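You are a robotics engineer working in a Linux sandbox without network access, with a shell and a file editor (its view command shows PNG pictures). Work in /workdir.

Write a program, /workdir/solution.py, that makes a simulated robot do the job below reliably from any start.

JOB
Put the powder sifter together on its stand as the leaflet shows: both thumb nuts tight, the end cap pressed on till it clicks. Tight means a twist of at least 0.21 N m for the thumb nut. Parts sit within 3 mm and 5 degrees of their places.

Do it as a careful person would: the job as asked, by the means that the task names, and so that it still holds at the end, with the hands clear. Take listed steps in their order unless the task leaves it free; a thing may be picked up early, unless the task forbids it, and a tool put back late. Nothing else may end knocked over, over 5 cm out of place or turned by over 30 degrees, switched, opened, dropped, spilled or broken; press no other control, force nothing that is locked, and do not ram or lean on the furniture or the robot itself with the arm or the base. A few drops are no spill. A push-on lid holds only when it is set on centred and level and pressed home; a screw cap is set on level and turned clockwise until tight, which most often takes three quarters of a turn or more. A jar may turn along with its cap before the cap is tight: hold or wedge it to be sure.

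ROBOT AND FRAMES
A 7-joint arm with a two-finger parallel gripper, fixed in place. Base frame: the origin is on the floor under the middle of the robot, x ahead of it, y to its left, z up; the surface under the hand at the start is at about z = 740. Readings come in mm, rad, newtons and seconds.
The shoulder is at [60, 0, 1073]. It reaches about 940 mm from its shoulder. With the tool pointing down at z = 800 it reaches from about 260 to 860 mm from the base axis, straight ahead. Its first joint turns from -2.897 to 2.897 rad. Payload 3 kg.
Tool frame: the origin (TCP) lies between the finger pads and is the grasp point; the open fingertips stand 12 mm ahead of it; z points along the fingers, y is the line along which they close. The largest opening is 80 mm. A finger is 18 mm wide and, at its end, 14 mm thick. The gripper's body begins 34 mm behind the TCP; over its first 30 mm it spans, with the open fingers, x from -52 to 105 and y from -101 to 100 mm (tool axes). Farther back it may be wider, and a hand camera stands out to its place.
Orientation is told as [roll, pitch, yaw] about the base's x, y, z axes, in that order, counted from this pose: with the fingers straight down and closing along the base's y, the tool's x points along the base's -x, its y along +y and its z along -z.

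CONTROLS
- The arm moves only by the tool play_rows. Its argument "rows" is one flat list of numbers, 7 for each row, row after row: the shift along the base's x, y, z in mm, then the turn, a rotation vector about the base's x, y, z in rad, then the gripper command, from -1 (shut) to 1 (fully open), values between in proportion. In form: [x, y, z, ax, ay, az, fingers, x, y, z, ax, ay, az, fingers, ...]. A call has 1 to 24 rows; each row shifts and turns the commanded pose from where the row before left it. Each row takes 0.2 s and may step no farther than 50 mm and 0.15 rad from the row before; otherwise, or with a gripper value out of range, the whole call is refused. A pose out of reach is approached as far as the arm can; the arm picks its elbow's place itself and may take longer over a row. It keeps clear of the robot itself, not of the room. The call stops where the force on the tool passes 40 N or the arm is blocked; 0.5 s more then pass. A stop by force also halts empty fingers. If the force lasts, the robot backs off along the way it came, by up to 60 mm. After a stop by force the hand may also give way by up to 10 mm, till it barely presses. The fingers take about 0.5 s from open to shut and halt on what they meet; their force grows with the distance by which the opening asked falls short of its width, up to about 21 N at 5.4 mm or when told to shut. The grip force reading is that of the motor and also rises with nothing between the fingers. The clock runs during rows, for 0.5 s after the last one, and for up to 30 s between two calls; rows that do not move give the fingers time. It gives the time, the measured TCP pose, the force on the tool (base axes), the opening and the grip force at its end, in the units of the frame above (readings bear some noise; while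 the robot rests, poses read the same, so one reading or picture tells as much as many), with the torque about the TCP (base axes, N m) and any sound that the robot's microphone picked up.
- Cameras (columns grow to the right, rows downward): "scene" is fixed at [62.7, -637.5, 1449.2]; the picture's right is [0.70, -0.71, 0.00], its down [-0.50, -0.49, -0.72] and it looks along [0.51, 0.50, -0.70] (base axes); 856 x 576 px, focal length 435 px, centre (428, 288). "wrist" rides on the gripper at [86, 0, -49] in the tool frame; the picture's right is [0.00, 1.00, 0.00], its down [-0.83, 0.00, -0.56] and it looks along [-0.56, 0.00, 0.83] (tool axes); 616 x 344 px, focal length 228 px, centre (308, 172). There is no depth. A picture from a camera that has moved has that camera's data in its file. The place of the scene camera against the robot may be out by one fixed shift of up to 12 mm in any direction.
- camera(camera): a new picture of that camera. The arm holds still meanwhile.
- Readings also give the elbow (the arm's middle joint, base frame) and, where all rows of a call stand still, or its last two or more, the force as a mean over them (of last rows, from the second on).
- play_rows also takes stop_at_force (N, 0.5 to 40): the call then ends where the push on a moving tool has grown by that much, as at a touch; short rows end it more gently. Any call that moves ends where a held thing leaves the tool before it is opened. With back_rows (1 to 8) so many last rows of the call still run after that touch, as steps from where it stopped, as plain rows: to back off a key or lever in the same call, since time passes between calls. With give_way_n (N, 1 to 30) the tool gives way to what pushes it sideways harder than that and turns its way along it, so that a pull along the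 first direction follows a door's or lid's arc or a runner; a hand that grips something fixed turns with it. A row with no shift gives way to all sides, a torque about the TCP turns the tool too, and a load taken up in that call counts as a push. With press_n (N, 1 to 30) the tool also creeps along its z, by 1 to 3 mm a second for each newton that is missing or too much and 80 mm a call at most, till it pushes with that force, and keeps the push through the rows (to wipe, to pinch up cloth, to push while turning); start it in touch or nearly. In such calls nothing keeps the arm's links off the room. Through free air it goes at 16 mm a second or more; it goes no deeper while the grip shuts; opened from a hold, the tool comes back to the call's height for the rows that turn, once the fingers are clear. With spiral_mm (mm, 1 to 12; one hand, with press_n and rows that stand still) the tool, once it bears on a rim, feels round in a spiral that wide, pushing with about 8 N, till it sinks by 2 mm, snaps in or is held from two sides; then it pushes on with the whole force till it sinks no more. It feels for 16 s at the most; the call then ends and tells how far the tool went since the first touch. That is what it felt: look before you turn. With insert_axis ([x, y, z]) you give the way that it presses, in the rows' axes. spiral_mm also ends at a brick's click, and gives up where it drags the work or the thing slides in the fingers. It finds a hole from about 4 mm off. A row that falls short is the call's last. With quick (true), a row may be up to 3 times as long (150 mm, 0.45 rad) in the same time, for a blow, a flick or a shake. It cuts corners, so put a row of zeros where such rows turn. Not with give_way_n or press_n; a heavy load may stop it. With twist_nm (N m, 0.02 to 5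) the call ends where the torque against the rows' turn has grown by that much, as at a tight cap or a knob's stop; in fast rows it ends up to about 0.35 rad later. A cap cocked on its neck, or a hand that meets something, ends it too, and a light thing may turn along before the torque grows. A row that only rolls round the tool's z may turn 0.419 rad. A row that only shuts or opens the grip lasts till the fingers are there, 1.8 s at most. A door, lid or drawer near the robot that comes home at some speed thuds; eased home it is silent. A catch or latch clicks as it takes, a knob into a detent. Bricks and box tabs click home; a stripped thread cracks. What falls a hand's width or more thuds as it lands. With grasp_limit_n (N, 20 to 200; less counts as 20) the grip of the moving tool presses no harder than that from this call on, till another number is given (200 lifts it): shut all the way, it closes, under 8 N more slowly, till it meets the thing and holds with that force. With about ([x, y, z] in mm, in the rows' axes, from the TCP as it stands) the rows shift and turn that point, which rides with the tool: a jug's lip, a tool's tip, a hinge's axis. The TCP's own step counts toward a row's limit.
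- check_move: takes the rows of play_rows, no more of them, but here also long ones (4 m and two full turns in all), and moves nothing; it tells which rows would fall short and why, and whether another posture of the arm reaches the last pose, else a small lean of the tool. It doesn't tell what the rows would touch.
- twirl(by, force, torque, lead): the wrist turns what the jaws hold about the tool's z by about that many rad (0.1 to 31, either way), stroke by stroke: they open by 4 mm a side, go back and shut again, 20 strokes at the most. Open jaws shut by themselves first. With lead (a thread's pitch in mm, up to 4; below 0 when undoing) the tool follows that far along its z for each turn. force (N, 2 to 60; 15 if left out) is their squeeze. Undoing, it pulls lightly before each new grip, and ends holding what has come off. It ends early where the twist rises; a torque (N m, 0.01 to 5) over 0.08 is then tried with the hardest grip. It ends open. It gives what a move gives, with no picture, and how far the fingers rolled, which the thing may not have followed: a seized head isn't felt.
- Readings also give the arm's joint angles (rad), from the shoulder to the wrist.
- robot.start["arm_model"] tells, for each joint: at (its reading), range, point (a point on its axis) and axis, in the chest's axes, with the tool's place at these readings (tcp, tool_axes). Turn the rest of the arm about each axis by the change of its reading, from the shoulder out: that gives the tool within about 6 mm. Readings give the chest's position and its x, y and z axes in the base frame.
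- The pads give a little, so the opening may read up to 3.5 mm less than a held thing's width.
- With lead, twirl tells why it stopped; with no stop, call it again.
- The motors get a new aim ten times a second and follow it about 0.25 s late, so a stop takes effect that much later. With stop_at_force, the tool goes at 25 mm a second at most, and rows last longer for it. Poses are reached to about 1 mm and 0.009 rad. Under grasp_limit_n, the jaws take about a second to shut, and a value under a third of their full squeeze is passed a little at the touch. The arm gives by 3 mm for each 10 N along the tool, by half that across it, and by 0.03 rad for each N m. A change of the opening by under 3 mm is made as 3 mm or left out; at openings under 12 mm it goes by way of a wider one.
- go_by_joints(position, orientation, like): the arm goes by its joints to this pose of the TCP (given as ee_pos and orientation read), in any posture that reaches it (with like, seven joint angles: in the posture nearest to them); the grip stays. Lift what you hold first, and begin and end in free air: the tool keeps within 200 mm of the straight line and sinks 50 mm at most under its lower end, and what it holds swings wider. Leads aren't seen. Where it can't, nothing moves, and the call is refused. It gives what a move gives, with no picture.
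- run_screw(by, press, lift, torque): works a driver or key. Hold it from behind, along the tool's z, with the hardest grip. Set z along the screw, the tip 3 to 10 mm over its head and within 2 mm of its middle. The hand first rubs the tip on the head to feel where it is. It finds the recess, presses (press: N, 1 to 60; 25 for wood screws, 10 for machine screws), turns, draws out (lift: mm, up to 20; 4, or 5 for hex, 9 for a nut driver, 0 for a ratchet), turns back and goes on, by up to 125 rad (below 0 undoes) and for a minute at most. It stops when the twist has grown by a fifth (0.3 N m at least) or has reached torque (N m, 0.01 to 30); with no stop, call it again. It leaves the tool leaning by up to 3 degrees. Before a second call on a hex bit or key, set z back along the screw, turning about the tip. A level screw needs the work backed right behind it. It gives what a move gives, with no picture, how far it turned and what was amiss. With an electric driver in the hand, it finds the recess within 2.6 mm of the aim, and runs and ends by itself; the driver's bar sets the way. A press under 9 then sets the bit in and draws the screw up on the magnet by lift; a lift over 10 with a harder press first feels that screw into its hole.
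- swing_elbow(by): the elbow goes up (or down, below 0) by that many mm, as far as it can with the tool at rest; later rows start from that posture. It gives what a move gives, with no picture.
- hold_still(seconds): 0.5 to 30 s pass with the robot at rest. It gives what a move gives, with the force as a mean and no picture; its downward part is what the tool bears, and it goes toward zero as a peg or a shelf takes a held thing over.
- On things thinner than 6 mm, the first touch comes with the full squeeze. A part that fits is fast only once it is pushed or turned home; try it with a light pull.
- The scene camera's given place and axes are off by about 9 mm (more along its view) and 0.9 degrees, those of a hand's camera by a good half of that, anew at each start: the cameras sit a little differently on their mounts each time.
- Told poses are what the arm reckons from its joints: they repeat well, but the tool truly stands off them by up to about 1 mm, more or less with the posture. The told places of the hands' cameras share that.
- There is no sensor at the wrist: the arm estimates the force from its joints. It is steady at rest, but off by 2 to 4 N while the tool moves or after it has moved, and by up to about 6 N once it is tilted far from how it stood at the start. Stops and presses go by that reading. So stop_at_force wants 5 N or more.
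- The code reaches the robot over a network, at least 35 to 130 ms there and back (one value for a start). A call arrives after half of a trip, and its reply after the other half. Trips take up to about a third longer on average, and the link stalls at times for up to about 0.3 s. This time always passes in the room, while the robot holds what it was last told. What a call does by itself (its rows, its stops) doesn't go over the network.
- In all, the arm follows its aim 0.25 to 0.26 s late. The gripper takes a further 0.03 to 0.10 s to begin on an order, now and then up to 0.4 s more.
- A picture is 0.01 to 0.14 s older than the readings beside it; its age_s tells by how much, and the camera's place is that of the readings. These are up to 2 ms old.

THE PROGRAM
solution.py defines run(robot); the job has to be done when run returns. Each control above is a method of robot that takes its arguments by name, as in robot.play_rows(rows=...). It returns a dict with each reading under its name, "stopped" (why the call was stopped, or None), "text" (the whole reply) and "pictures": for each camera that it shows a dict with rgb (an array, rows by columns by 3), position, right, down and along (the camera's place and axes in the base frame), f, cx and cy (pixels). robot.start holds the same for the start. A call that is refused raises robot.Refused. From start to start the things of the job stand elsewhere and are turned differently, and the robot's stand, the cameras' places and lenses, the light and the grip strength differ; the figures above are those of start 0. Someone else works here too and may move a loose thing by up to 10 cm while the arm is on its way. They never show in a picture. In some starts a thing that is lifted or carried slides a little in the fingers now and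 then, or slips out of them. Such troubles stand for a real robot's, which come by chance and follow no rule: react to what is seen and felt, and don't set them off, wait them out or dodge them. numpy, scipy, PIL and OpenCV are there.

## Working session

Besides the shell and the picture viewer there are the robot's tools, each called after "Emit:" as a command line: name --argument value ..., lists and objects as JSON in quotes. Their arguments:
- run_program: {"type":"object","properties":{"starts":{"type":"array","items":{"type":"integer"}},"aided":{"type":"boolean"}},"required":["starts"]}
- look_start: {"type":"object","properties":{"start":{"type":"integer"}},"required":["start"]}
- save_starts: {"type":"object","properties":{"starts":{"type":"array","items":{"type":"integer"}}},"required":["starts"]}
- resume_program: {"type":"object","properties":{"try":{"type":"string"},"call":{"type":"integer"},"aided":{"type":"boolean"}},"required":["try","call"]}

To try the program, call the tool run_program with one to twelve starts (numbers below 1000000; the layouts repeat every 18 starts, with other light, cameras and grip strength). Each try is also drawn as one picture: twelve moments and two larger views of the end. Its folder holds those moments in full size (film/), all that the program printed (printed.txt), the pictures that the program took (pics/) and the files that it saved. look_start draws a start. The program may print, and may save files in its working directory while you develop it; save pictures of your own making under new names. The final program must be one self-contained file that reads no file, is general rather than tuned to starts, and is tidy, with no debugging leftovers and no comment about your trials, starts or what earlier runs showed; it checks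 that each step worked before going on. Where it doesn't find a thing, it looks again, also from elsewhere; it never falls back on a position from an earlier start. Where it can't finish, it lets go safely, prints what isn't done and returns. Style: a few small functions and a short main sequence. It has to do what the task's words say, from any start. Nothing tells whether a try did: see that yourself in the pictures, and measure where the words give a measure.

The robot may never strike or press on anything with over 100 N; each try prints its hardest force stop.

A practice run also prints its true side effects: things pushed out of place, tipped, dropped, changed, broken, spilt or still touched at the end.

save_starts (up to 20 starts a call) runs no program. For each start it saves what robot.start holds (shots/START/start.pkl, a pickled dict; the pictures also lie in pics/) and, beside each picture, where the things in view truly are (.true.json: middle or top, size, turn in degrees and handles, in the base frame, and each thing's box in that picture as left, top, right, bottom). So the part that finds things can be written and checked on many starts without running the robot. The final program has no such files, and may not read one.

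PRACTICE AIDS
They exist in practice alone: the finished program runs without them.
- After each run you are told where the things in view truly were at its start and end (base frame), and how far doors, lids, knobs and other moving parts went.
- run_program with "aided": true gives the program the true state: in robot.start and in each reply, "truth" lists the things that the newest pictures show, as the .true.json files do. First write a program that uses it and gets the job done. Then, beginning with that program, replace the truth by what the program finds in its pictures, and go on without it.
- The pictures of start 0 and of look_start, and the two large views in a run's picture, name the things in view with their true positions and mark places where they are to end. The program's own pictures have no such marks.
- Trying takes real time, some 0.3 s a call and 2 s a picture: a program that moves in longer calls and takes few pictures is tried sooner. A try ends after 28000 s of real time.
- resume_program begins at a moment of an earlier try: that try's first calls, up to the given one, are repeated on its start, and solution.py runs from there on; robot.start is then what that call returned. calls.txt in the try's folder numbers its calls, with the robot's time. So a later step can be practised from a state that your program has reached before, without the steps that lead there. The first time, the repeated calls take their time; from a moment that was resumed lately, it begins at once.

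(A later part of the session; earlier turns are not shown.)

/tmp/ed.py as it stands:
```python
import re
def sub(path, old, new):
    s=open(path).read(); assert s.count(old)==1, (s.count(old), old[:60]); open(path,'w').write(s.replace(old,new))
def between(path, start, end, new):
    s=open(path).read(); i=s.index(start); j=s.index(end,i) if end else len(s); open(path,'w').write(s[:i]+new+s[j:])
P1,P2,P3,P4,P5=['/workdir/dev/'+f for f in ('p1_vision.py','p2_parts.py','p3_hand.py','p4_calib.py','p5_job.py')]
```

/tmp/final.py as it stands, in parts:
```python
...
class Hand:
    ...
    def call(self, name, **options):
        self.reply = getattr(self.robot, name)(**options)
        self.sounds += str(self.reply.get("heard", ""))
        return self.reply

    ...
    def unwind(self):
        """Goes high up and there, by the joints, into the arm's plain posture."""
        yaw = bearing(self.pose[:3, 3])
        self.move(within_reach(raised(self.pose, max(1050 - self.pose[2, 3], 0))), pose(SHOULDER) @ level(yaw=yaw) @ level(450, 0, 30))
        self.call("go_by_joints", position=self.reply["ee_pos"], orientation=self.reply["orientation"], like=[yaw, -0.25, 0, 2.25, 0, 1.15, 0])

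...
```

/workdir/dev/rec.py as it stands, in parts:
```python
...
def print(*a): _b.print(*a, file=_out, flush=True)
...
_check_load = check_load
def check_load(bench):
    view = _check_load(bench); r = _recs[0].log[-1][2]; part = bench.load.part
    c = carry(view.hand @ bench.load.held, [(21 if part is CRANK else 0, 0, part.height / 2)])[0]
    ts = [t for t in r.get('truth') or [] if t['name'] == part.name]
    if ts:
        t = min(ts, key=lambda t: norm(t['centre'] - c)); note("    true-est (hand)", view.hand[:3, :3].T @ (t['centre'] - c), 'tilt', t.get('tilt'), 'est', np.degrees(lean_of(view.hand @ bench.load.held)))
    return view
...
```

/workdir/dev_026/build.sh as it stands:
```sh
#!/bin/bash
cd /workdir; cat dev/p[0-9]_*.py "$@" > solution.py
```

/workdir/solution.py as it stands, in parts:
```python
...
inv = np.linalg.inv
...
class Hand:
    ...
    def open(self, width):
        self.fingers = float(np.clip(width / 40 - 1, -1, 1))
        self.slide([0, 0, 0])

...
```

```bash
cd /workdir; diff dev_026/p5_job.py dev/p5_job.py | head -150
```

```text
27c27
<     step(PADDLE, 126, (32.5,), [hold((0, 0, 51.5), 9, 24)], on=DISC),
---
>     step(PADDLE, 126, (32.5,), [hold((0, 0, 51.5), 9, ways) for ways in (4, 24)], on=DISC),
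103c103
<         return self.load is not None and self.hand.width > self.load.width - 2
---
>         return self.load is not None and self.hand.width > 0.55 * self.load.width
214c214
<                     new.score = score
---
>                     new.score = score  # dev
276c276
<                 was = other.pose
---
>                 was = other.pose  # dev
303c303
<         xs = x + grid(span(ahead, 0.5), [0], [0], [0], span(tip, 0.02), [0], span(sink, 0.5), span(spin, 0.005))
---
>         xs = x + grid(span(ahead, 0.5), [0], [0], [0], span(tip, 0.02), [0], span(sink, 0.5) - sink / 3, span(spin, 0.005))
308,309c308,309
<         prior = x * np.eye(8)[4] * (abs(x[4]) > 0.1)
<         return refine(lambda x: [(view, load.part.shape, view.hand @ moved(x))], x, spread, reaches, prior)[:2]
---
>         prior = x * (0, 0, 0, 0, 1, 0, 0, 1) * (np.abs(x) > 0.1)
>         return refine(lambda x: [(view, load.part.shape, view.hand @ moved(x))], x, spread, reaches, prior)
312c312
<     sunk, better = fit(sweep(np.zeros(8), tip=0.56, sink=14), (0.25, 0.6, 0.15, 0.003, 0.006, 0.01, 5, 1e-4))
---
>     sunk, better = fit(sweep(np.zeros(8), tip=0.56, sink=18), (0.25, 0.6, 0.15, 0.003, 0.006, 0.01, 5, 1e-4))
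314c314,318
<     for start in (sunk, sweep(np.zeros(8), ahead=7, sink=10)) if max(share, better) < 0.75 else ():
---
>     starts = []
>     if max(share, better) < 0.75:
>         spins = span(0.6, 0.3) if load.part is PADDLE else [0]
>         starts = [sunk + spin * np.eye(8)[7] for spin in sorted(spins, key=abs)] + [sweep(np.zeros(8), ahead=7, sink=12)]
>     for start in starts:
371,373c375,376
<     x, share, _ = refine(lambda x: [(view, t.part.shape, shifted(x) @ t.pose) for t in bench.fixed()],
<                          np.zeros(4), (1, 1, 0.3, 0.003))
<     note("  drift", x[:3], np.degrees(x[3]), share)
---
>     x, _ = refine(lambda x: [(view, t.part.shape, shifted(x) @ t.pose) for t in bench.fixed()], np.zeros(4), (1, 1, 0.3, 0.003))
>     note("  drift", x[:3], np.degrees(x[3]), _)
381c384
<         x, share, _ = refine(lambda x: [(view, base.part.shape, level(*x) @ shift @ base.pose)], np.zeros(2), (0.5, 0.5))
---
>         x, _ = refine(lambda x: [(view, base.part.shape, level(*x) @ shift @ base.pose)], np.zeros(2), (0.5, 0.5))
383c386
<         note("  base", x, share, bench.stand[:2, :2].T @ off)
---
>         note("  base", x, _, bench.stand[:2, :2].T @ off)
394c397
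<     return hand.slide(steps, stop_at_force=6)
---
>     hand.slide(steps, stop_at_force=6)
411,412c414,415
<         stopped = lower(hand, before[2, 3], (*entries, proud))
<         note("  lowered", before[:3, 3], (inv(place) @ hand.pose @ load.held)[:3, 3], hand.force, (stopped or "no stop")[:50])
---
>         lower(hand, before[2, 3], (*entries, proud))
>         note("  lowered", before[:3, 3], (inv(place) @ hand.pose @ load.held)[:3, 3], hand.force, (hand.reply["stopped"] or "no stop")[:20])
415c418
<         if off[2, 3] < proud + 2.5 and norm(off[:2, 3]) < 3 and lean_of(off) < 0.06:
---
>         if -4 < off[2, 3] < proud + 2.5 and norm(off[:2, 3]) < 3 and lean_of(off) < 0.06:
423c426
<         height = min(off[2, 3] + load.part.radius * lean_of(off), entries[0] + 3)
---
>         height = min(off[2, 3] + load.part.radius * lean_of(off) if off[2, 3] > 0 else np.inf, entries[0] + 3)
441c444
<         twists, widths = [hand.reply["wrist_torque"][2]], []
---
>         twists = [hand.reply["wrist_torque"][2]]
445,446c448
<             widths.append(hand.width)
<         note("  twists", twists, widths, hand.reply["grip_force"])
---
>         note("  twists", twists, hand.reply["grip_force"])
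460c462,463
<     note("  touch", hand.sounds, hand.slide([-1.5] * 10, stop_at_force=6), hand.pose[:3, 3] - seat[:3, 3], hand.force)
---
>     hand.slide([-1.5] * 10, stop_at_force=6)
>     note("  touch", hand.sounds, hand.pose[:3, 3] - seat[:3, 3], hand.force)
483c486
<         if share > 0.4 and norm(off[:3, 3]) < 3 and abs(turned) < np.radians(4):
---
>         if share > 0.4 and shows(view, job.part, T) and norm(off[:3, 3]) < 3 and abs(turned) < np.radians(4):
526c529
<     """Looks at these spots from three sides each till the part is plainly seen; returns its likeliest pose."""
---
>     """Looks at these spots from three sides each till the part is plainly seen; returns its likeliest pose, or None."""
536,537c539,549
<     if share < 0.45:
<         raise Trouble(f"the {part.name} is not to be seen")
---
>     return T if share > 0.45 else None
> 
> 
> def sight_in_seat(bench, job):
>     """The pose of a part that has dropped into its seat, turned any way."""
>     seat = raised(bench.stand @ job.seat, job.proud)
>     views = [bench.look_at(seat[:3, 3], swing, 220) for swing in (1.2, 0.0)]
>     T, share = max((fit_level(views, job.part, seat @ turn, reach=5, rise=0.7) for turn in turns(0)), key=lambda f: f[1])
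>     note("  in seat", (inv(seat) @ T)[:3, 3], np.degrees(yaw_of(inv(seat) @ T)), share)
>     if share < 0.55 or not any(shows(view, job.part, T) for view in views):
>         raise Trouble(f"the {job.part.name} is not to be seen")
560,561c572,574
<                 goal = clear_of_table(goal, opening)
<                 cost = 8 * rank + 300 * goal[2, 1] ** 2 + 30 * lean_of(goal) + bench.penalty(goal) + awkwardness(goal, opening, here)
---
>                 goal, wanted = clear_of_table(goal, opening), goal
>                 cost = 8 * rank + 300 * goal[2, 1] ** 2 + 30 * lean_of(goal) + 6 * max(goal[2, 3] - wanted[2, 3] - 3, 0) ** 2
>                 cost += bench.penalty(goal) + awkwardness(goal, opening, here)
580a594,609
> def choose_roll(bench, job, item, spot):
>     """The same for the bar on its edge, which is set down tipped sideways, so that it sinks onto its face."""
>     here, middle = bench.surroundings(item.pose[:3, 3], bench.things(but=item)), carry(item.pose, (0, 0, 6))
>     poses = [level(*middle, yaw_of(item.pose) + way) @ level(x, 0, 16) @ pose(turn=(0, lean, 0))
>              for way, x, lean in product((0, np.pi), span(40, 20), span(0.3, 0.15))]
>     goal = min(poses, key=lambda T: awkwardness(T, 32, here) + bench.penalty(T) + 200 * lean_of(T) + norm(T[:3, 3] - middle))
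>     if awkwardness(goal, 32, here) > 500:
>         raise Trouble(f"the hand cannot get at the fallen {job.part.name}")
>     grip = SimpleNamespace(pose=inv(item.pose) @ goal, width=11.8, opening=32)
>     on_edge = level(yaw=-yaw_of(goal)) @ pose(-middle) @ item.pose
>     releases = [resting(job.part, pose(spot) @ turn @ pose(turn=(roll, 0, 0)) @ on_edge, spot[2]) @ grip.pose
>                 for turn in turns(0) for roll in (-0.57, 0.57)]
>     release = easiest(releases, 32, bench.surroundings(spot, bench.things(but=item)))[0]
>     return grip, raised(release, max(3 - gaps(release, 32, np.zeros((0, 3))).min(), 0))
> 
> 
584c613,614
<     grip, release = choose_turn(bench, job, item, spot)
---
>     on_edge = item.part is BAR and abs(item.pose[2, 1]) > 0.7
>     grip, release = (choose_roll if on_edge else choose_turn)(bench, job, item, spot)
608,618c638,649
< def topple(bench, item):
<     """Tips the bar off its edge with a fingertip, to the side where there is more room; returns where it will lie."""
<     hand, middle = bench.hand, carry(item.pose, (0, 0, 6))
<     points = bench.surroundings(middle, bench.things(but=item))
<     poses = [level(*middle[:2], TABLE_Z + 30, yaw_of(item.pose) + way) @ level(x) for way in (0, np.pi) for x in (0, 30, -30)]
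<     start = easiest(poses, 80, points)[0]
<     side = max((-1, 1), key=lambda side: norm(points - middle - 50 * side * start[:3, 1], axis=1).min(initial=99))
<     bench.travel(raised(start, 30), 30)
<     hand.move(start, start @ level(y=27 * side), stride=4, stop_at_force=10)
<     hand.slide([10, 20, 20])
<     return (middle + 18 * side * start[:3, 1]) * (1, 1, 0) + bench.stand[2, 3] * UP
---
```

```bash
cd /workdir; cp -r dev dev_032; cat > /tmp/e1.py <<'E'
exec(open('/tmp/ed.py').read())
sub(P5, '''        check_load(bench)
        off = inv(place) @ hand.pose @ load.held
        if -4 <''', '''        known = load.held
        check_load(bench)
        if (inv(place) @ hand.pose @ load.held)[2, 3] < -4:  # the picture misleads: nothing lies that far under its seat
            load.held = load.taken = known
        off = inv(place) @ hand.pose @ load.held
        if -4 <''')
E
python3 /tmp/e1.py && dev/build.sh dev/rec.py && python3 -c "import ast;ast.parse(open('solution.py').read())" && grep -n "misleads" solution.py; cat dev/sum.sh
```

```text
1242:        if (inv(place) @ hand.pose @ load.held)[2, 3] < -4:  # the picture misleads: nothing lies that far under its seat
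#!/bin/bash
cd /workdir
for d in "$@"; do echo "== $d $(grep -c BLOCKED $d/log.txt) blocked; $(tail -1 $d/log.txt | cut -c1-120)"; awk '/^ *[0-9]+ (catch cup|hopper cradle|sifter hopper|sieve disc|sifter paddle|bridge bar|thumb nut|sifter crank|end cap)$/{p=$NF} /BLOCK|TROUBLE|MOVED|ROOM|DROP|EMPTY|LOST|Error|RIGHT/{print p,$0} /SLID|SUNK/{if ($(NF-1)-$(NF-2)>0.3) print p,$0}' $d/log.txt | sed 's/  */ /g' | cut -c1-${W:-170} | head -${N:-8}; done
```

Emit:
run_program --starts '[158,159,160,161,162,163,164,165,166,167,168,169]'

```text
start 158: the program ran to its end; ended at 754 s after 307 calls; force stops 0; side effects: none; picture: runs/033_start158/film.png
truly, at the start (base frame, mm): catch cup middle [257.0, 689.0, 770.0], turned 75.0 degrees; hopper cradle middle [43.0, 720.0, 746.0], turned 47.0 degrees; sifter hopper middle [63.0, 557.0, 776.0], turned -175.0 degrees; sieve disc middle [418.0, 255.0, 759.0], turned -43.0 degrees; sifter paddle middle [442.0, 372.0, 788.0], turned -46.0 degrees; bridge bar middle [571.0, 403.0, 746.0], turned 111.0 degrees; sifter crank middle [419.0, 504.0, 759.0], turned -108.0 degrees; thumb nut middle [237.0, 450.0, 748.0], turned -49.0 degrees; thumb nut middle [176.0, 492.0, 748.0], turned 47.0 degrees; end cap middle [359.0, 436.0, 748.0], turned 9.0 degrees; peg block middle [442.0, 372.0, 754.0], turned -46.0 degrees
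truly, at the end (base frame, mm): catch cup middle [255.0, 567.0, 782.0], turned 91.0 degrees; hopper cradle middle [254.0, 566.0, 851.0], turned 135.0 degrees; sifter hopper middle [254.0, 567.0, 864.0], turned -174.0 degrees; sieve disc middle [254.0, 566.0, 880.0], turned -12.0 degrees; bridge bar middle [254.0, 566.0, 911.0], turned 135.0 degrees; sifter crank middle [269.0, 552.0, 937.0], turned -45.0 degrees; thumb nut middle [198.0, 622.0, 925.0], turned -12.0 degrees; thumb nut middle [311.0, 509.0, 925.0], turned 55.0 degrees; end cap middle [254.0, 567.0, 938.0], turned 37.0 degrees; leaflet middle [558.0, 705.0, 873.0], turned -57.0 degrees

start 159: the program ran to its end; ended at 807 s after 316 calls; force stops 0; side effects: none; picture: runs/033_start159/film.png
truly, at the start (base frame, mm): catch cup middle [204.0, 357.0, 770.0], turned -150.0 degrees; hopper cradle middle [188.0, 602.0, 746.0], turned 41.0 degrees; sifter hopper middle [358.0, 597.0, 776.0], turned 33.0 degrees; sieve disc middle [577.0, 305.0, 759.0], turned 42.0 degrees; sifter paddle middle [669.0, 238.0, 788.0], turned -33.0 degrees; bridge bar middle [641.0, 419.0, 746.0], turned -47.0 degrees; sifter crank middle [406.0, 470.0, 759.0], turned -108.0 degrees; thumb nut middle [220.0, 509.0, 748.0], turned 134.0 degrees; thumb nut middle [514.0, 412.0, 748.0], turned 41.0 degrees; end cap middle [426.0, 135.0, 748.0], turned -27.0 degrees; peg block middle [669.0, 238.0, 754.0], turned -33.0 degrees
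truly, at the end (base frame, mm): catch cup middle [361.0, 389.0, 782.0], turned -135.0 degrees; hopper cradle middle [361.0, 389.0, 851.0], turned 135.0 degrees; sifter hopper middle [361.0, 389.0, 864.0], turned 63.0 degrees; sieve disc middle [362.0, 389.0, 880.0], turned 132.0 degrees; bridge bar middle [361.0, 389.0, 911.0], turned 135.0 degrees; sifter crank middle [377.0, 374.0, 937.0], turned -45.0 degrees; thumb nut middle [304.0, 445.0, 925.0], turned 140.0 degrees; thumb nut middle [417.0, 332.0, 925.0], turned 29.0 degrees; end cap middle [362.0, 389.0, 938.0], turned 18.0 degrees

start 160: the program ran to its end; ended at 753 s after 305 calls; force stops 0; side effects: none; picture: runs/033_start160/film.png
truly, at the start (base frame, mm): catch cup middle [201.0, 484.0, 770.0], turned 38.0 degrees; hopper cradle middle [265.0, 678.0, 746.0], turned -153.0 degrees; sifter hopper middle [0.0, 665.0, 776.0], turned 50.0 degrees; sieve disc middle [580.0, 390.0, 759.0], turned -73.0 degrees; sifter paddle middle [546.0, 217.0, 788.0], turned -40.0 degrees; bridge bar middle [787.0, 306.0, 746.0], turned -22.0 degrees; sifter crank middle [591.0, 89.0, 759.0], turned -109.0 degrees; thumb nut middle [540.0, 536.0, 748.0], turned 137.0 degrees; thumb nut middle [484.0, 566.0, 748.0], turned 48.0 degrees; end cap middle [748.0, 472.0, 748.0], turned -49.0 degrees; peg block middle [546.0, 217.0, 754.0], turned -40.0 degrees
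truly, at the end (base frame, mm): catch cup middle [361.0, 460.0, 782.0], turned 82.0 degrees; hopper cradle middle [360.0, 460.0, 851.0], turned -45.0 degrees; sifter hopper middle [360.0, 460.0, 864.0], turned 51.0 degrees; sieve disc middle [361.0, 459.0, 880.0], turned -43.0 degrees; sifter paddle middle [361.0, 459.0, 902.0], turned -45.0 degrees; bridge bar middle [360.0, 459.0, 911.0], turned 135.0 degrees; sifter crank middle [376.0, 444.0, 937.0], turned -45.0 degrees; thumb nut middle [304.0, 516.0, 925.0], turned 162.0 degrees; thumb nut middle [417.0, 403.0, 925.0], turned 10.0 degrees; end cap middle [361.0, 459.0, 939.0], turned -3.0 degrees; leaflet middle [628.0, 708.0, 873.0], turned -38.0 degrees

start 161: the program ran to its end; ended at 790 s after 302 calls; force stops 0; side effects: none; picture: runs/033_start161/film.png
truly, at the start (base frame, mm): catch cup middle [383.0, 299.0, 770.0], turned 8.0 degrees; hopper cradle middle [587.0, 322.0, 746.0], turned 138.0 degrees; sifter hopper middle [442.0, 537.0, 776.0], turned 62.0 degrees; sieve disc middle [374.0, -10.0, 759.0], turned -161.0 degrees; sifter paddle middle [378.0, -179.0, 788.0], turned -108.0 degrees; bridge bar middle [589.0, -13.0, 746.0], turned 100.0 degrees; sifter crank middle [500.0, -250.0, 759.0], turned -122.0 degrees; thumb nut middle [471.0, -5.0, 748.0], turned -163.0 degrees; thumb nut middle [408.0, 373.0, 748.0], turned -166.0 degrees; end cap middle [717.0, -10.0, 748.0], turned 141.0 degrees
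truly, at the end (base frame, mm): catch cup middle [481.0, 170.0, 782.0], turned -38.0 degrees; hopper cradle middle [481.0, 170.0, 851.0], turned 90.0 degrees; sifter hopper middle [481.0, 170.0, 864.0], turned 47.0 degrees; sieve disc middle [480.0, 170.0, 880.0], turned -146.0 degrees; sifter paddle middle [480.0, 170.0, 902.0], turned -90.0 degrees; bridge bar middle [480.0, 170.0, 911.0], turned 90.0 degrees; sifter crank middle [480.0, 149.0, 937.0], turned -90.0 degrees; thumb nut middle [480.0, 250.0, 925.0], turned -159.0 degrees; thumb nut middle [480.0, 90.0, 925.0], turned -177.0 degrees; end cap middle [481.0, 170.0, 939.0], turned -159.0 degrees; leaflet middle [847.0, 253.0, 873.0], turned -95.0 degrees

start 162: the program ran to its end; ended at 1250 s after 510 calls; force stops 0; side effects: none; picture: runs/033_start162/film.png
truly, at the start (base frame, mm): catch cup middle [488.0, -234.0, 770.0], turned 143.0 degrees; hopper cradle middle [792.0, -119.0, 746.0], turned 26.0 degrees; sifter hopper middle [616.0, -91.0, 776.0], turned -55.0 degrees; sieve disc middle [316.0, -409.0, 759.0], turned -107.0 degrees; sifter paddle middle [352.0, -531.0, 788.0], turned -126.0 degrees; bridge bar middle [566.0, -616.0, 746.0], turned 81.0 degrees; sifter crank middle [468.0, -508.0, 759.0], turned 80.0 degrees; thumb nut middle [412.0, -363.0, 748.0], turned -26.0 degrees; thumb nut middle [643.0, -408.0, 748.0], turned -103.0 degrees; end cap middle [424.0, -452.0, 748.0], turned -51.0 degrees
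truly, at the end (base frame, mm): catch cup middle [602.0, -290.0, 782.0], turned 158.0 degrees; hopper cradle middle [602.0, -290.0, 851.0], turned 45.0 degrees; sifter hopper middle [601.0, -290.0, 864.0], turned -34.0 degrees; sieve disc middle [602.0, -290.0, 880.0], turned -90.0 degrees; bridge bar middle [602.0, -290.0, 911.0], turned -135.0 degrees; sifter crank middle [587.0, -305.0, 937.0], turned -135.0 degrees; thumb nut middle [545.0, -346.0, 925.0], turned 61.0 degrees; thumb nut middle [658.0, -233.0, 925.0], turned 108.0 degrees; end cap middle [602.0, -290.0, 939.0], turned 24.0 degrees; leaflet middle [885.0, -432.0, 873.0], turned -138.0 degrees

start 163: the program ran to its end; ended at 857 s after 345 calls; force stops 0; side effects: none; picture: runs/033_start163/film.png
truly, at the start (base frame, mm): catch cup middle [421.0, 673.0, 770.0], turned -94.0 degrees; hopper cradle middle [255.0, 817.0, 746.0], turned -38.0 degrees; sifter hopper middle [89.0, 770.0, 776.0], turned 24.0 degrees; sieve disc middle [504.0, 587.0, 759.0], turned -55.0 degrees; sifter paddle middle [672.0, 343.0, 788.0], turned -74.0 degrees; bridge bar middle [600.0, 495.0, 746.0], turned -124.0 degrees; sifter crank middle [460.0, 332.0, 759.0], turned -121.0 degrees; thumb nut middle [136.0, 523.0, 748.0], turned 13.0 degrees; thumb nut middle [268.0, 391.0, 748.0], turned -84.0 degrees; end cap middle [644.0, 407.0, 748.0], turned -45.0 degrees
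truly, at the end (base frame, mm): catch cup middle [360.0, 530.0, 782.0], turned -34.0 degrees; hopper cradle middle [361.0, 531.0, 851.0], turned -45.0 degrees; sifter hopper middle [361.0, 531.0, 864.0], turned 24.0 degrees; sieve disc middle [362.0, 530.0, 880.0], turned -40.0 degrees; sifter paddle middle [362.0, 530.0, 902.0], turned -45.0 degrees; bridge bar middle [361.0, 530.0, 911.0], turned -45.0 degrees; sifter crank middle [377.0, 515.0, 937.0], turned -45.0 degrees; thumb nut middle [304.0, 587.0, 925.0], turned 23.0 degrees; thumb nut middle [417.0, 474.0, 925.0], turned -58.0 degrees; end cap middle [362.0, 530.0, 939.0], turned 15.0 degrees

start 164: the program ran to its end; ended at 795 s after 304 calls; force stops 0; side effects: none; picture: runs/033_start164/film.png
truly, at the start (base frame, mm): catch cup middle [92.0, 491.0, 770.0], turned 50.0 degrees; hopper cradle middle [181.0, 752.0, 746.0], turned 117.0 degrees; sifter hopper middle [68.0, 637.0, 776.0], turned 27.0 degrees; sieve disc middle [526.0, 399.0, 759.0], turned -21.0 degrees; sifter paddle middle [466.0, 183.0, 788.0], turned -79.0 degrees; bridge bar middle [618.0, 425.0, 746.0], turned 136.0 degrees; sifter crank middle [428.0, 627.0, 759.0], turned -49.0 degrees; thumb nut middle [342.0, 569.0, 748.0], turned 159.0 degrees; thumb nut middle [184.0, 594.0, 748.0], turned -95.0 degrees; end cap middle [315.0, 313.0, 748.0], turned -143.0 degrees
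truly, at the end (base frame, mm): hopper cradle middle [290.0, 460.0, 851.0], turned 136.0 degrees; sifter hopper middle [290.0, 460.0, 864.0], turned 28.0 degrees; sieve disc middle [289.0, 460.0, 880.0], turned -6.0 degrees; bridge bar middle [290.0, 459.0, 911.0], turned 135.0 degrees; sifter crank middle [305.0, 445.0, 937.0], turned -45.0 degrees; thumb nut middle [233.0, 516.0, 925.0], turned -119.0 degrees; thumb nut middle [346.0, 403.0, 925.0], turned -152.0 degrees; end cap middle [290.0, 460.0, 939.0], turned -83.0 degrees; leaflet middle [524.0, 733.0, 873.0], turned -46.0 degrees

start 165: the program ran to its end; ended at 804 s after 322 calls; force stops 0; side effects: none; picture: runs/033_start165/film.png
truly, at the start (base frame, mm): catch cup middle [418.0, 542.0, 770.0], turned -122.0 degrees; hopper cradle middle [230.0, 729.0, 746.0], turned 177.0 degrees; sifter hopper middle [91.0, 636.0, 776.0], turned 146.0 degrees; sieve disc middle [454.0, 396.0, 759.0], turned 65.0 degrees; sifter paddle middle [515.0, 271.0, 788.0], turned -50.0 degrees; bridge bar middle [618.0, 309.0, 746.0], turned 152.0 degrees; sifter crank middle [401.0, 300.0, 759.0], turned 45.0 degrees; thumb nut middle [318.0, 265.0, 748.0], turned 37.0 degrees; thumb nut middle [363.0, 362.0, 748.0], turned 169.0 degrees; end cap middle [160.0, 435.0, 748.0], turned 35.0 degrees
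truly, at the end (base frame, mm): catch cup middle [289.0, 530.0, 782.0], turned -92.0 degrees; hopper cradle middle [290.0, 531.0, 851.0], turned 135.0 degrees; sifter hopper middle [290.0, 531.0, 864.0], turned 147.0 degrees; sieve disc middle [290.0, 531.0, 880.0], turned 35.0 degrees; bridge bar middle [290.0, 530.0, 911.0], turned -45.0 degrees; sifter crank middle [306.0, 516.0, 937.0], turned -45.0 degrees; thumb nut middle [233.0, 587.0, 925.0], turned 73.0 degrees; thumb nut middle [346.0, 474.0, 925.0], turned -154.0 degrees; end cap middle [291.0, 531.0, 939.0], turned 65.0 degrees; leaflet middle [507.0, 813.0, 873.0], turned -33.0 degrees

start 166: the program ran to its end; ended at 762 s after 303 calls; force stops 0; side effects: none; picture: runs/033_start166/film.png
truly, at the start (base frame, mm): catch cup middle [18.0, 748.0, 770.0], turned 135.0 degrees; hopper cradle middle [379.0, 699.0, 746.0], turned 123.0 degrees; sifter hopper middle [206.0, 691.0, 776.0], turned -132.0 degrees; sieve disc middle [328.0, 387.0, 759.0], turned 71.0 degrees; sifter paddle middle [499.0, 208.0, 788.0], turned -61.0 degrees; bridge bar middle [560.0, 503.0, 746.0], turned 37.0 degrees; sifter crank middle [430.0, 330.0, 759.0], turned -158.0 degrees; thumb nut middle [177.0, 567.0, 748.0], turned 151.0 degrees; thumb nut middle [222.0, 595.0, 748.0], turned -128.0 degrees; end cap middle [467.0, 544.0, 748.0], turned 16.0 degrees
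truly, at the end (base frame, mm): catch cup middle [360.0, 531.0, 782.0], turned 180.0 degrees; hopper cradle middle [361.0, 531.0, 851.0], turned 135.0 degrees; sifter hopper middle [360.0, 531.0, 864.0], turned -117.0 degrees; sieve disc middle [360.0, 531.0, 880.0], turned 85.0 degrees; sifter paddle middle [360.0, 530.0, 902.0], turned -45.0 degrees; bridge bar middle [360.0, 529.0, 911.0], turned 135.0 degrees; sifter crank middle [375.0, 515.0, 937.0], turned -44.0 degrees; thumb nut middle [304.0, 587.0, 925.0], turned -157.0 degrees; thumb nut middle [417.0, 474.0, 925.0], turned -33.0 degrees; end cap middle [360.0, 530.0, 939.0], turned 166.0 degrees; leaflet middle [637.0, 764.0, 873.0], turned -50.0 degrees

start 167: the program ran to its end; ended at 739 s after 297 calls; force stops 0; side effects: none; picture: runs/033_start167/film.png
truly, at the start (base frame, mm): catch cup middle [216.0, 406.0, 770.0], turned 173.0 degrees; hopper cradle middle [351.0, 693.0, 746.0], turned -45.0 degrees; sifter hopper middle [121.0, 678.0, 776.0], turned 131.0 degrees; sieve disc middle [364.0, 268.0, 759.0], turned 9.0 degrees; sifter paddle middle [537.0, 267.0, 788.0], turned -43.0 degrees; bridge bar middle [498.0, 562.0, 746.0], turned -81.0 degrees; sifter crank middle [566.0, 391.0, 759.0], turned -55.0 degrees; thumb nut middle [72.0, 753.0, 748.0], turned 131.0 degrees; thumb nut middle [383.0, 372.0, 748.0], turned 53.0 degrees; end cap middle [337.0, 597.0, 748.0], turned -93.0 degrees
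truly, at the end (base frame, mm): catch cup middle [290.0, 531.0, 782.0], turned 170.0 degrees; hopper cradle middle [290.0, 531.0, 851.0], turned -45.0 degrees; sifter hopper middle [290.0, 532.0, 864.0], turned 131.0 degrees; sieve disc middle [290.0, 532.0, 880.0], turned 23.0 degrees; sifter paddle middle [290.0, 532.0, 902.0], turned -45.0 degrees; bridge bar middle [290.0, 531.0, 911.0], turned -45.0 degrees; sifter crank middle [306.0, 517.0, 937.0], turned -45.0 degrees; thumb nut middle [233.0, 587.0, 925.0], turned 123.0 degrees; thumb nut middle [346.0, 474.0, 925.0], turned 86.0 degrees; end cap middle [291.0, 532.0, 939.0], turned -64.0 degrees

start 168: the program ran to its end; ended at 775 s after 283 calls; force stops 0; side effects: none; picture: runs/033_start168/film.png
truly, at the start (base frame, mm): catch cup middle [176.0, 517.0, 770.0], turned 179.0 degrees; hopper cradle middle [229.0, 724.0, 746.0], turned -50.0 degrees; sifter hopper middle [51.0, 666.0, 776.0], turned -109.0 degrees; sieve disc middle [511.0, 486.0, 759.0], turned 171.0 degrees; sifter paddle middle [453.0, 266.0, 788.0], turned -14.0 degrees; bridge bar middle [694.0, 418.0, 746.0], turned 173.0 degrees; sifter crank middle [432.0, 667.0, 759.0], turned -36.0 degrees; thumb nut middle [189.0, 424.0, 748.0], turned 80.0 degrees; thumb nut middle [531.0, 371.0, 748.0], turned 19.0 degrees; end cap middle [327.0, 301.0, 748.0], turned 141.0 degrees; peg block middle [453.0, 266.0, 754.0], turned -14.0 degrees
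truly, at the end (base frame, mm): hopper cradle middle [325.0, 495.0, 851.0], turned -45.0 degrees; sifter hopper middle [325.0, 495.0, 864.0], turned -109.0 degrees; sieve disc middle [325.0, 494.0, 880.0], turned -144.0 degrees; bridge bar middle [325.0, 495.0, 911.0], turned -45.0 degrees; sifter crank middle [340.0, 479.0, 937.0], turned -44.0 degrees; thumb nut middle [268.0, 552.0, 925.0], turned 134.0 degrees; thumb nut middle [382.0, 439.0, 925.0], turned 23.0 degrees; end cap middle [325.0, 494.0, 939.0], turned -158.0 degrees

start 169: the program ran to its end; ended at 796 s after 294 calls; force stops 0; side effects: none; picture: runs/033_start169/film.png
truly, at the start (base frame, mm): catch cup middle [263.0, 378.0, 770.0], turned -90.0 degrees; hopper cradle middle [359.0, 671.0, 746.0], turned 159.0 degrees; sifter hopper middle [181.0, 464.0, 776.0], turned -80.0 degrees; sieve disc middle [396.0, 254.0, 759.0], turned 29.0 degrees; sifter paddle middle [572.0, 336.0, 788.0], turned -80.0 degrees; bridge bar middle [621.0, 448.0, 746.0], turned -55.0 degrees; sifter crank middle [458.0, 193.0, 759.0], turned -142.0 degrees; thumb nut middle [149.0, 754.0, 748.0], turned 39.0 degrees; thumb nut middle [521.0, 410.0, 748.0], turned 27.0 degrees; end cap middle [613.0, 217.0, 748.0], turned 2.0 degrees; peg block middle [572.0, 336.0, 754.0], turned -80.0 degrees
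truly, at the end (base frame, mm): catch cup middle [360.0, 460.0, 782.0], turned -15.0 degrees; hopper cradle middle [361.0, 460.0, 851.0], turned 135.0 degrees; sifter hopper middle [361.0, 460.0, 864.0], turned -66.0 degrees; sieve disc middle [361.0, 460.0, 880.0], turned 75.0 degrees; bridge bar middle [360.0, 460.0, 911.0], turned -46.0 degrees; sifter crank middle [376.0, 445.0, 937.0], turned -45.0 degrees; thumb nut middle [304.0, 516.0, 925.0], turned 41.0 degrees; thumb nut middle [417.0, 403.0, 925.0], turned -138.0 degrees; end cap middle [361.0, 460.0, 938.0], turned 92.0 degrees; leaflet middle [577.0, 747.0, 873.0], turned -46.0 degrees
```

```bash
cd /workdir; N=14 dev/sum.sh runs/033_*; grep -h " rest " runs/033_*/log.txt | awk '{printf "%s ", $NF}'; echo; grep -h " press " runs/033_*/log.txt | cut -c1-100
```

```text
== runs/033_start158 0 blocked; The sifter is put together.
paddle 125 held [-0.9 -0.1 0.0 0.6] [-0.4 1.1 -0.2 -10.3] 0.33 0.84 SLID
== runs/033_start159 1 blocked; The sifter is put together.
cup 30 MAKE ROOM sifter crank 800.80
nut 232 BLOCKED [0.3 0.4 14.3] 0.08
== runs/033_start160 1 blocked; The sifter is put together.
cradle 66 held [-0.4 0.5 0.0 0.6] [-1.1 -0.0 0.6 0.0] 0.42 0.80 SUNK
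bar 151 BLOCKED [0.0 -0.5 12.0] 0.26
== runs/033_start161 0 blocked; The sifter is put together.
nut 231 held [0.1 -0.1 -0.0 -1.4] [-0.0 0.2 0.0 -0.0] 0.23 0.53 SUNK
== runs/033_start162 5 blocked; The sifter is put together.
cup 32 MOVED [44.6 31.8 -0.1]
hopper 81 TROUBLE the arm was stopped on its way (stopped in row 6: the held thing left the tool; the commanded pose is now the measured one)
disc 137 TROUBLE the arm was stopped on its way (stopped in row 14: the held thing left the tool; the commanded pose is now the measured one)
disc 171 EMPTY 0.00 [314.4 -411.8 805.6] stopped in row 4: the held thing left the tool; the commanded pose is now the measured one
disc 171 TROUBLE the sieve disc is not in the fingers
nut 271 TROUBLE the arm was stopped on its way (stopped in row 6: the held thing left the tool; the commanded pose is now the measured one)
nut 301 RIGHTING thumb nut
nut 312 TROUBLE the arm was stopped on its way (stopped in row 15: the held thing left the tool; the commanded pose is now the measured one)
nut 355 BLOCKED [0.0 -0.2 13.9] 0.31
nut 360 BLOCKED [-0.0 -0.3 14.1] 0.16
nut 365 BLOCKED [0.7 -0.1 13.9] 0.19
nut 370 BLOCKED [-0.8 -0.5 13.8] 0.34
nut 379 BLOCKED [0.1 0.4 14.1] 0.35
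== runs/033_start163 3 blocked; The sifter is put together.
cup 29 TROUBLE the catch cup is not where it was seen
cup 48 MAKE ROOM catch cup 1323.03
nut 262 BLOCKED [0.3 0.2 14.6] 0.34
nut 267 BLOCKED [0.1 -0.4 14.1] 0.30
nut 276 BLOCKED [0.7 0.2 14.8] 0.13
== runs/033_start164 0 blocked; The sifter is put together.
hopper 88 held [0.5 1.4 0.0 0.3] [0.5 0.0 0.1 0.0] 0.45 0.89 SLID
== runs/033_start165 1 blocked; The sifter is put together.
hopper 82 held [0.9 1.0 -0.0 -0.3] [0.4 0.0 0.2 0.0] 0.55 0.91 SLID
cap 299 BLOCKED [0.4 0.1 4.0] 0.16
== runs/033_start166 0 blocked; The sifter is put together.
cradle 62 held [-1.4 0.4 -0.0 -0.9] [-0.0 -0.2 -0.5 -1.2] 0.37 0.87 SLID
== runs/033_start167 0 blocked; The sifter is put together.
cup 19 MAKE ROOM end cap 312.02
cup 45 MOVED [-36.5 72.6 0.0]
== runs/033_start168 0 blocked; The sifter is put together.
== runs/033_start169 0 blocked; The sifter is put together.
hopper 88 held [-0.1 1.4 -0.0 -0.1] [0.2 -0.1 -0.5 0.0] 0.34 0.94 SUNK
0.50 0.37 0.49 0.63 0.41 0.42 0.50 0.35 0.49 0.42 0.47 0.43 0.50 0.46 0.38 0.46 0.46 0.44 0.56 0.59 0.47 0.49 0.56 0.71 
302   press 14 [0.2 0.1 26.3] [-0.8 -3.0 13.9] snap
311   press 14 [0.4 1.1 26.6] [0.1 -1.5 12.2] snap
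300   press 14 [0.6 0.4 27.8] [-0.2 1.9 13.3] snap
297   press 14 [1.2 0.1 27.7] [-1.7 -0.8 14.8] snap
505   press 14 [0.3 -0.4 27.7] [-2.1 0.8 13.5] snap
340   press 14 [0.1 0.9 27.6] [-1.4 -4.8 14.6] snap
299   press 14 [0.1 0.3 26.2] [-0.6 0.3 12.3] snap
317   press 14 [0.0 0.6 27.9] [-1.0 -5.0 14.8] snap
298   press 14 [-0.1 0.9 28.1] [-1.5 -1.9 13.2] snap
292   press 14 [0.2 0.9 27.0] [-1.3 -2.7 15.2] snap
278   press 14 [0.2 0.5 27.5] [-0.5 -1.7 14.2] snap
289   press 14 [0.4 0.6 26.0] [-2.2 -3.2 14.7] snap
```

```bash
cd /workdir; cat > /tmp/snd.py <<'E'
import pickle,glob,collections
for r in sorted(glob.glob('runs/03[23]_*')):
    L=pickle.load(open(r+'/rec.pkl','rb'))
    print(r[5:], [(i,x[2]['heard']) for i,x in enumerate(L) if x[2].get('heard')], 'maxF', round(max(sum(v*v for v in x[2]['ft_force'])**.5 for x in L if 'ft_force' in x[2]),1))
E
python3 /tmp/snd.py; cat runs/033_start162/printed.txt | head; cp -r dev dev_033; python3 dev/final.py /tmp/final.py; wc /tmp/final.py; cat dev/final.py
```

```text
032_start150 [(154, 'thud'), (316, 'snap')] maxF 14.7
032_start151 [(297, 'snap')] maxF 13.1
032_start152 [(301, 'snap')] maxF 13.2
032_start153 [(349, 'snap')] maxF 15.0
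032_start154 [(258, 'thud'), (311, 'snap')] maxF 14.4
032_start155 [(332, 'snap')] maxF 13.2
032_start156 [(323, 'snap')] maxF 14.0
032_start157 [(301, 'snap')] maxF 14.1
033_start158 [(302, 'snap')] maxF 14.2
033_start159 [(311, 'snap')] maxF 12.3
033_start160 [(299, 'snap')] maxF 13.4
033_start161 [(296, 'snap')] maxF 14.9
033_start162 [(137, 'thud'), (312, 'thud'), (504, 'snap')] maxF 13.7
033_start163 [(339, 'snap')] maxF 15.4
033_start164 [(298, 'snap')] maxF 12.3
033_start165 [(309, 'snap')] maxF 15.7
033_start166 [(292, 'snap')] maxF 13.4
033_start167 [(287, 'snap')] maxF 15.5
033_start168 [(277, 'snap')] maxF 14.3
033_start169 [(282, 'snap')] maxF 15.2
1547 lines; longest 143
 1546 10006 75964 /tmp/final.py
"""Builds the final solution.py: the parts joined, with the notes taken out; reports names that are never used."""
import ast, glob, re, sys
src = ''.join(open(f).read() for f in sorted(glob.glob('/workdir/dev/p[0-9]_*.py')))
lines = src.split('\n'); drop = {i for i, l in enumerate(lines) if l.endswith('# dev')}
def is_note(n): return isinstance(n, ast.Expr) and isinstance(n.value, ast.Call) and getattr(n.value.func, 'id', '') == 'note'
for n in ast.walk(ast.parse(src)):
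    if is_note(n) or isinstance(n, ast.If) and not n.orelse and all(map(is_note, n.body)):
        drop |= set(range(n.lineno - 1, n.end_lineno))
        for c in ast.walk(n):
            if isinstance(c, ast.Attribute) and c.attr in ('slide', 'move', 'play', 'call', 'open', 'look', 'settle'): print('ACTION IN NOTE', n.lineno)
out = '\n'.join(l for i, l in enumerate(lines) if i not in drop)
tree = ast.parse(out); assert 'note(' not in out
loads = {n.id for n in ast.walk(tree) if isinstance(n, ast.Name) and isinstance(n.ctx, ast.Load)} | {n.attr for n in ast.walk(tree) if isinstance(n, ast.Attribute)}
for n in ast.walk(tree):
    if isinstance(n, ast.FunctionDef):
        used = {c.id for c in ast.walk(n) if isinstance(c, ast.Name) and isinstance(c.ctx, ast.Load)}
        made = {c.id for c in ast.walk(n) if isinstance(c, ast.Name) and isinstance(c.ctx, ast.Store)} | {a.arg for a in n.args.args}
        if made - used - {'_', 'self'}: print('unused in', n.name, made - used - {'_', 'self'})
        if n.name not in loads and n.name not in ('run', '__init__'): print('never called', n.name)
for n in tree.body:
    for c in ast.walk(n) if isinstance(n, (ast.Assign, ast.Import, ast.ImportFrom)) else ():
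        name = c.id if isinstance(c, ast.Name) and isinstance(c.ctx, ast.Store) else (c.asname or c.name) if isinstance(c, ast.alias) else None
        if name and name not in loads: print('unused global', name)
open(sys.argv[1] if len(sys.argv) > 1 else '/workdir/solution.py', 'w').write(out)
print(len(out.split('\n')), 'lines; longest', max(map(len, out.split('\n'))))
```

View /workdir/runs/033_start162/film.png

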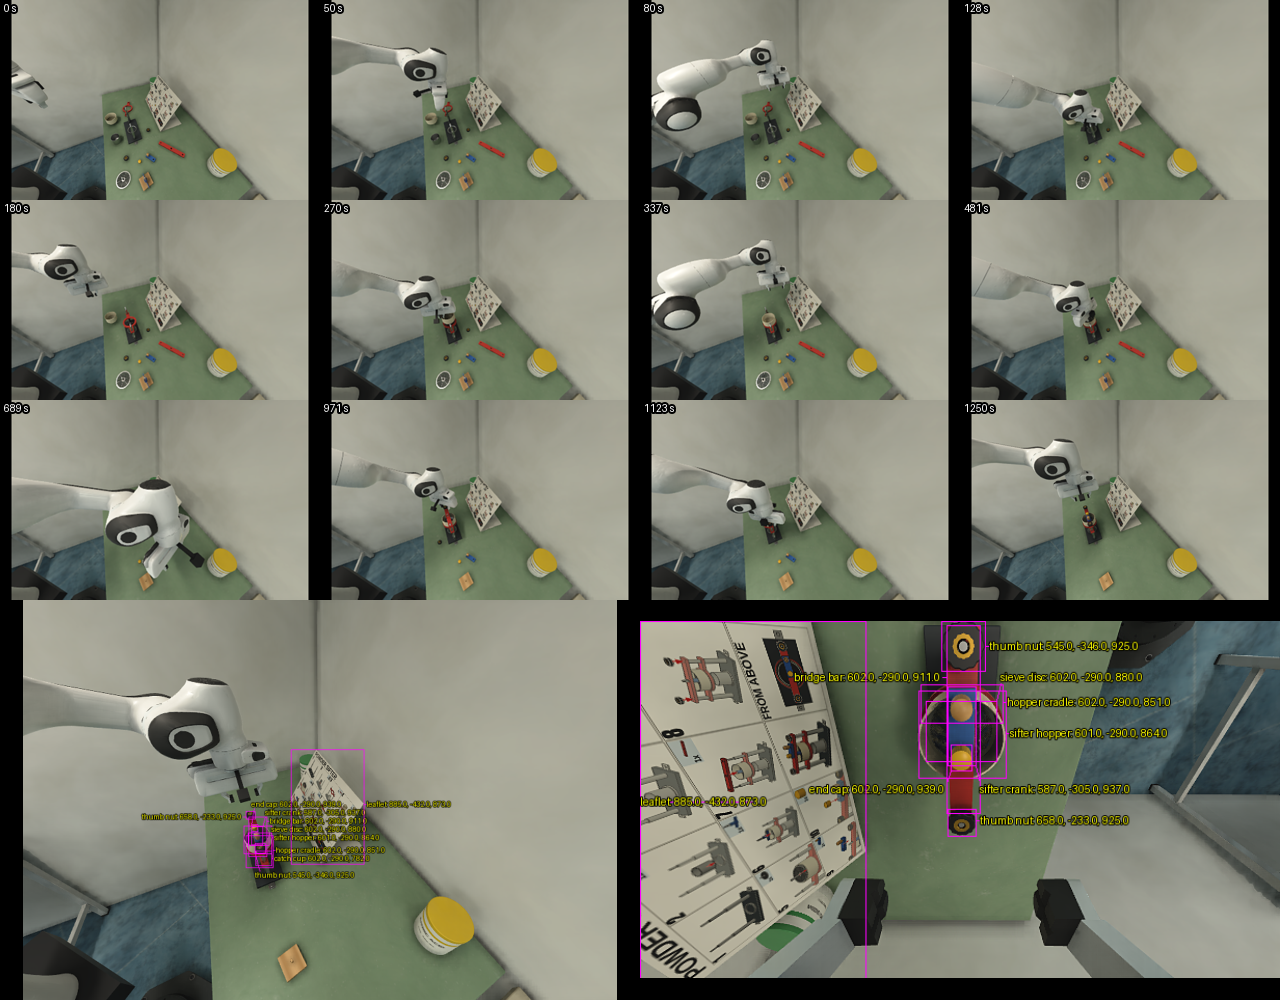

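```bash
cd /workdir; python3 dev/final.py; grep -n "#" solution.py | cut -c1-170; echo; grep -n -i -E "open\(|pickle|truth|note|debug|print" solution.py | grep -v "hand.open\|def open"; awk 'length>135{print FILENAME": "FNR": "length}' solution.py; python3 -m pyflakes solution.py 2>&1 | head; python3 - <<'E'
import ast
t=ast.parse(open('/workdir/solution.py').read())
f=sorted(((n.end_lineno-n.lineno+1,n.name) for n in ast.walk(t) if isinstance(n,ast.FunctionDef)),reverse=True)
print(len(f),f[:12])
E
```

```text
1547 lines; longest 143
18:# ---------------------------------------------------------------- poses
56:# ---------------------------------------------------------------- edge models
151:# ---------------------------------------------------------------- pictures and model fitting
153:# Colours as ranges of log(red / green), log(blue / green) and log(brightness), each less the table's own.
280:# ---------------------------------------------------------------- the parts (origin: middle of the underside)
390:# ---------------------------------------------------------------- finding parts
475:# How a part may come to rest after a fall: roll and pitch in degrees, and its height over the table.
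544:# ---------------------------------------------------------------- the hand
545:# The hand's frame sits at the TCP with z up the fingers, y along their closing line and the camera behind, at -x.
548:PINCH = np.array([0.0, 0.0, -6.5])  # the point about which a flat part tips between the pads
551:ELBOW_PLAY = 0.3  # how far the wrist may be swivelled round the tool, as the arm picks its elbow's place itself
745:# ---------------------------------------------------------------- calibration on the stand
824:# ---------------------------------------------------------------- the leaflet's steps
841:TIGHT = 0.21  # N m
870:# ---------------------------------------------------------------- what lies where
872:# Where the camera looks when it searches the table: x and y from the stand, and the turn from straight on.
1007:        # Loose parts are given more room, as someone may have moved them.
1053:# ---------------------------------------------------------------- picking up
1175:# ---------------------------------------------------------------- seating
1177:# Offsets that are tried in turn when a part does not go in.
1225:        if (inv(place) @ hand.pose @ load.held)[2, 3] < -4:  # the picture misleads: nothing lies that far under its seat
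1294:# ---------------------------------------------------------------- parts that have fallen
1296:# Holds that serve only to turn a part over.
1466:# ---------------------------------------------------------------- the job

881:def footprint(item):
945:        return all(np.mean(norm(footprint(new)[:, None] - footprint(other), axis=2).min(1) < 12) < 0.25
1541:        print("The sifter is put together.")
1544:        print(f"Stopped: {trouble}. Not done: {', '.join(left)}.")
solution.py: 732: 143
python3.13: No module named pyflakes
152 [(31, 'sight_load'), (29, 'put'), (29, 'fit_fallen'), (28, 'choose_turn'), (27, 'approach'), (26, 'hides'), (24, 'seat_part'), (24, 'refine'), (23, 'stand_up'), (22, 'stray_spots'), (22, 'solve_mount'), (20, 'tighten')]
```

```bash
cd /workdir; cat > /tmp/e2.py <<'E'
exec(open('/tmp/ed.py').read())
sub(P3, '''        self.call("go_by_joints", position=self.reply["ee_pos"], orientation=self.reply["orientation"], like=[yaw, -0.25, 0, 2.25, 0, 1.15, 0])''',
'''        plain = [yaw, -0.25, 0, 2.25, 0, 1.15, 0]
        self.call("go_by_joints", position=self.reply["ee_pos"], orientation=self.reply["orientation"], like=plain)''')
E
python3 /tmp/e2.py; python3 dev/final.py; python3 -c "import solution; print(solution.run)"; rm -rf __pycache__; cp solution.py final_034.py
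```

```text
1548 lines; longest 135
<function run at 0x7f4f8e20a700>
```

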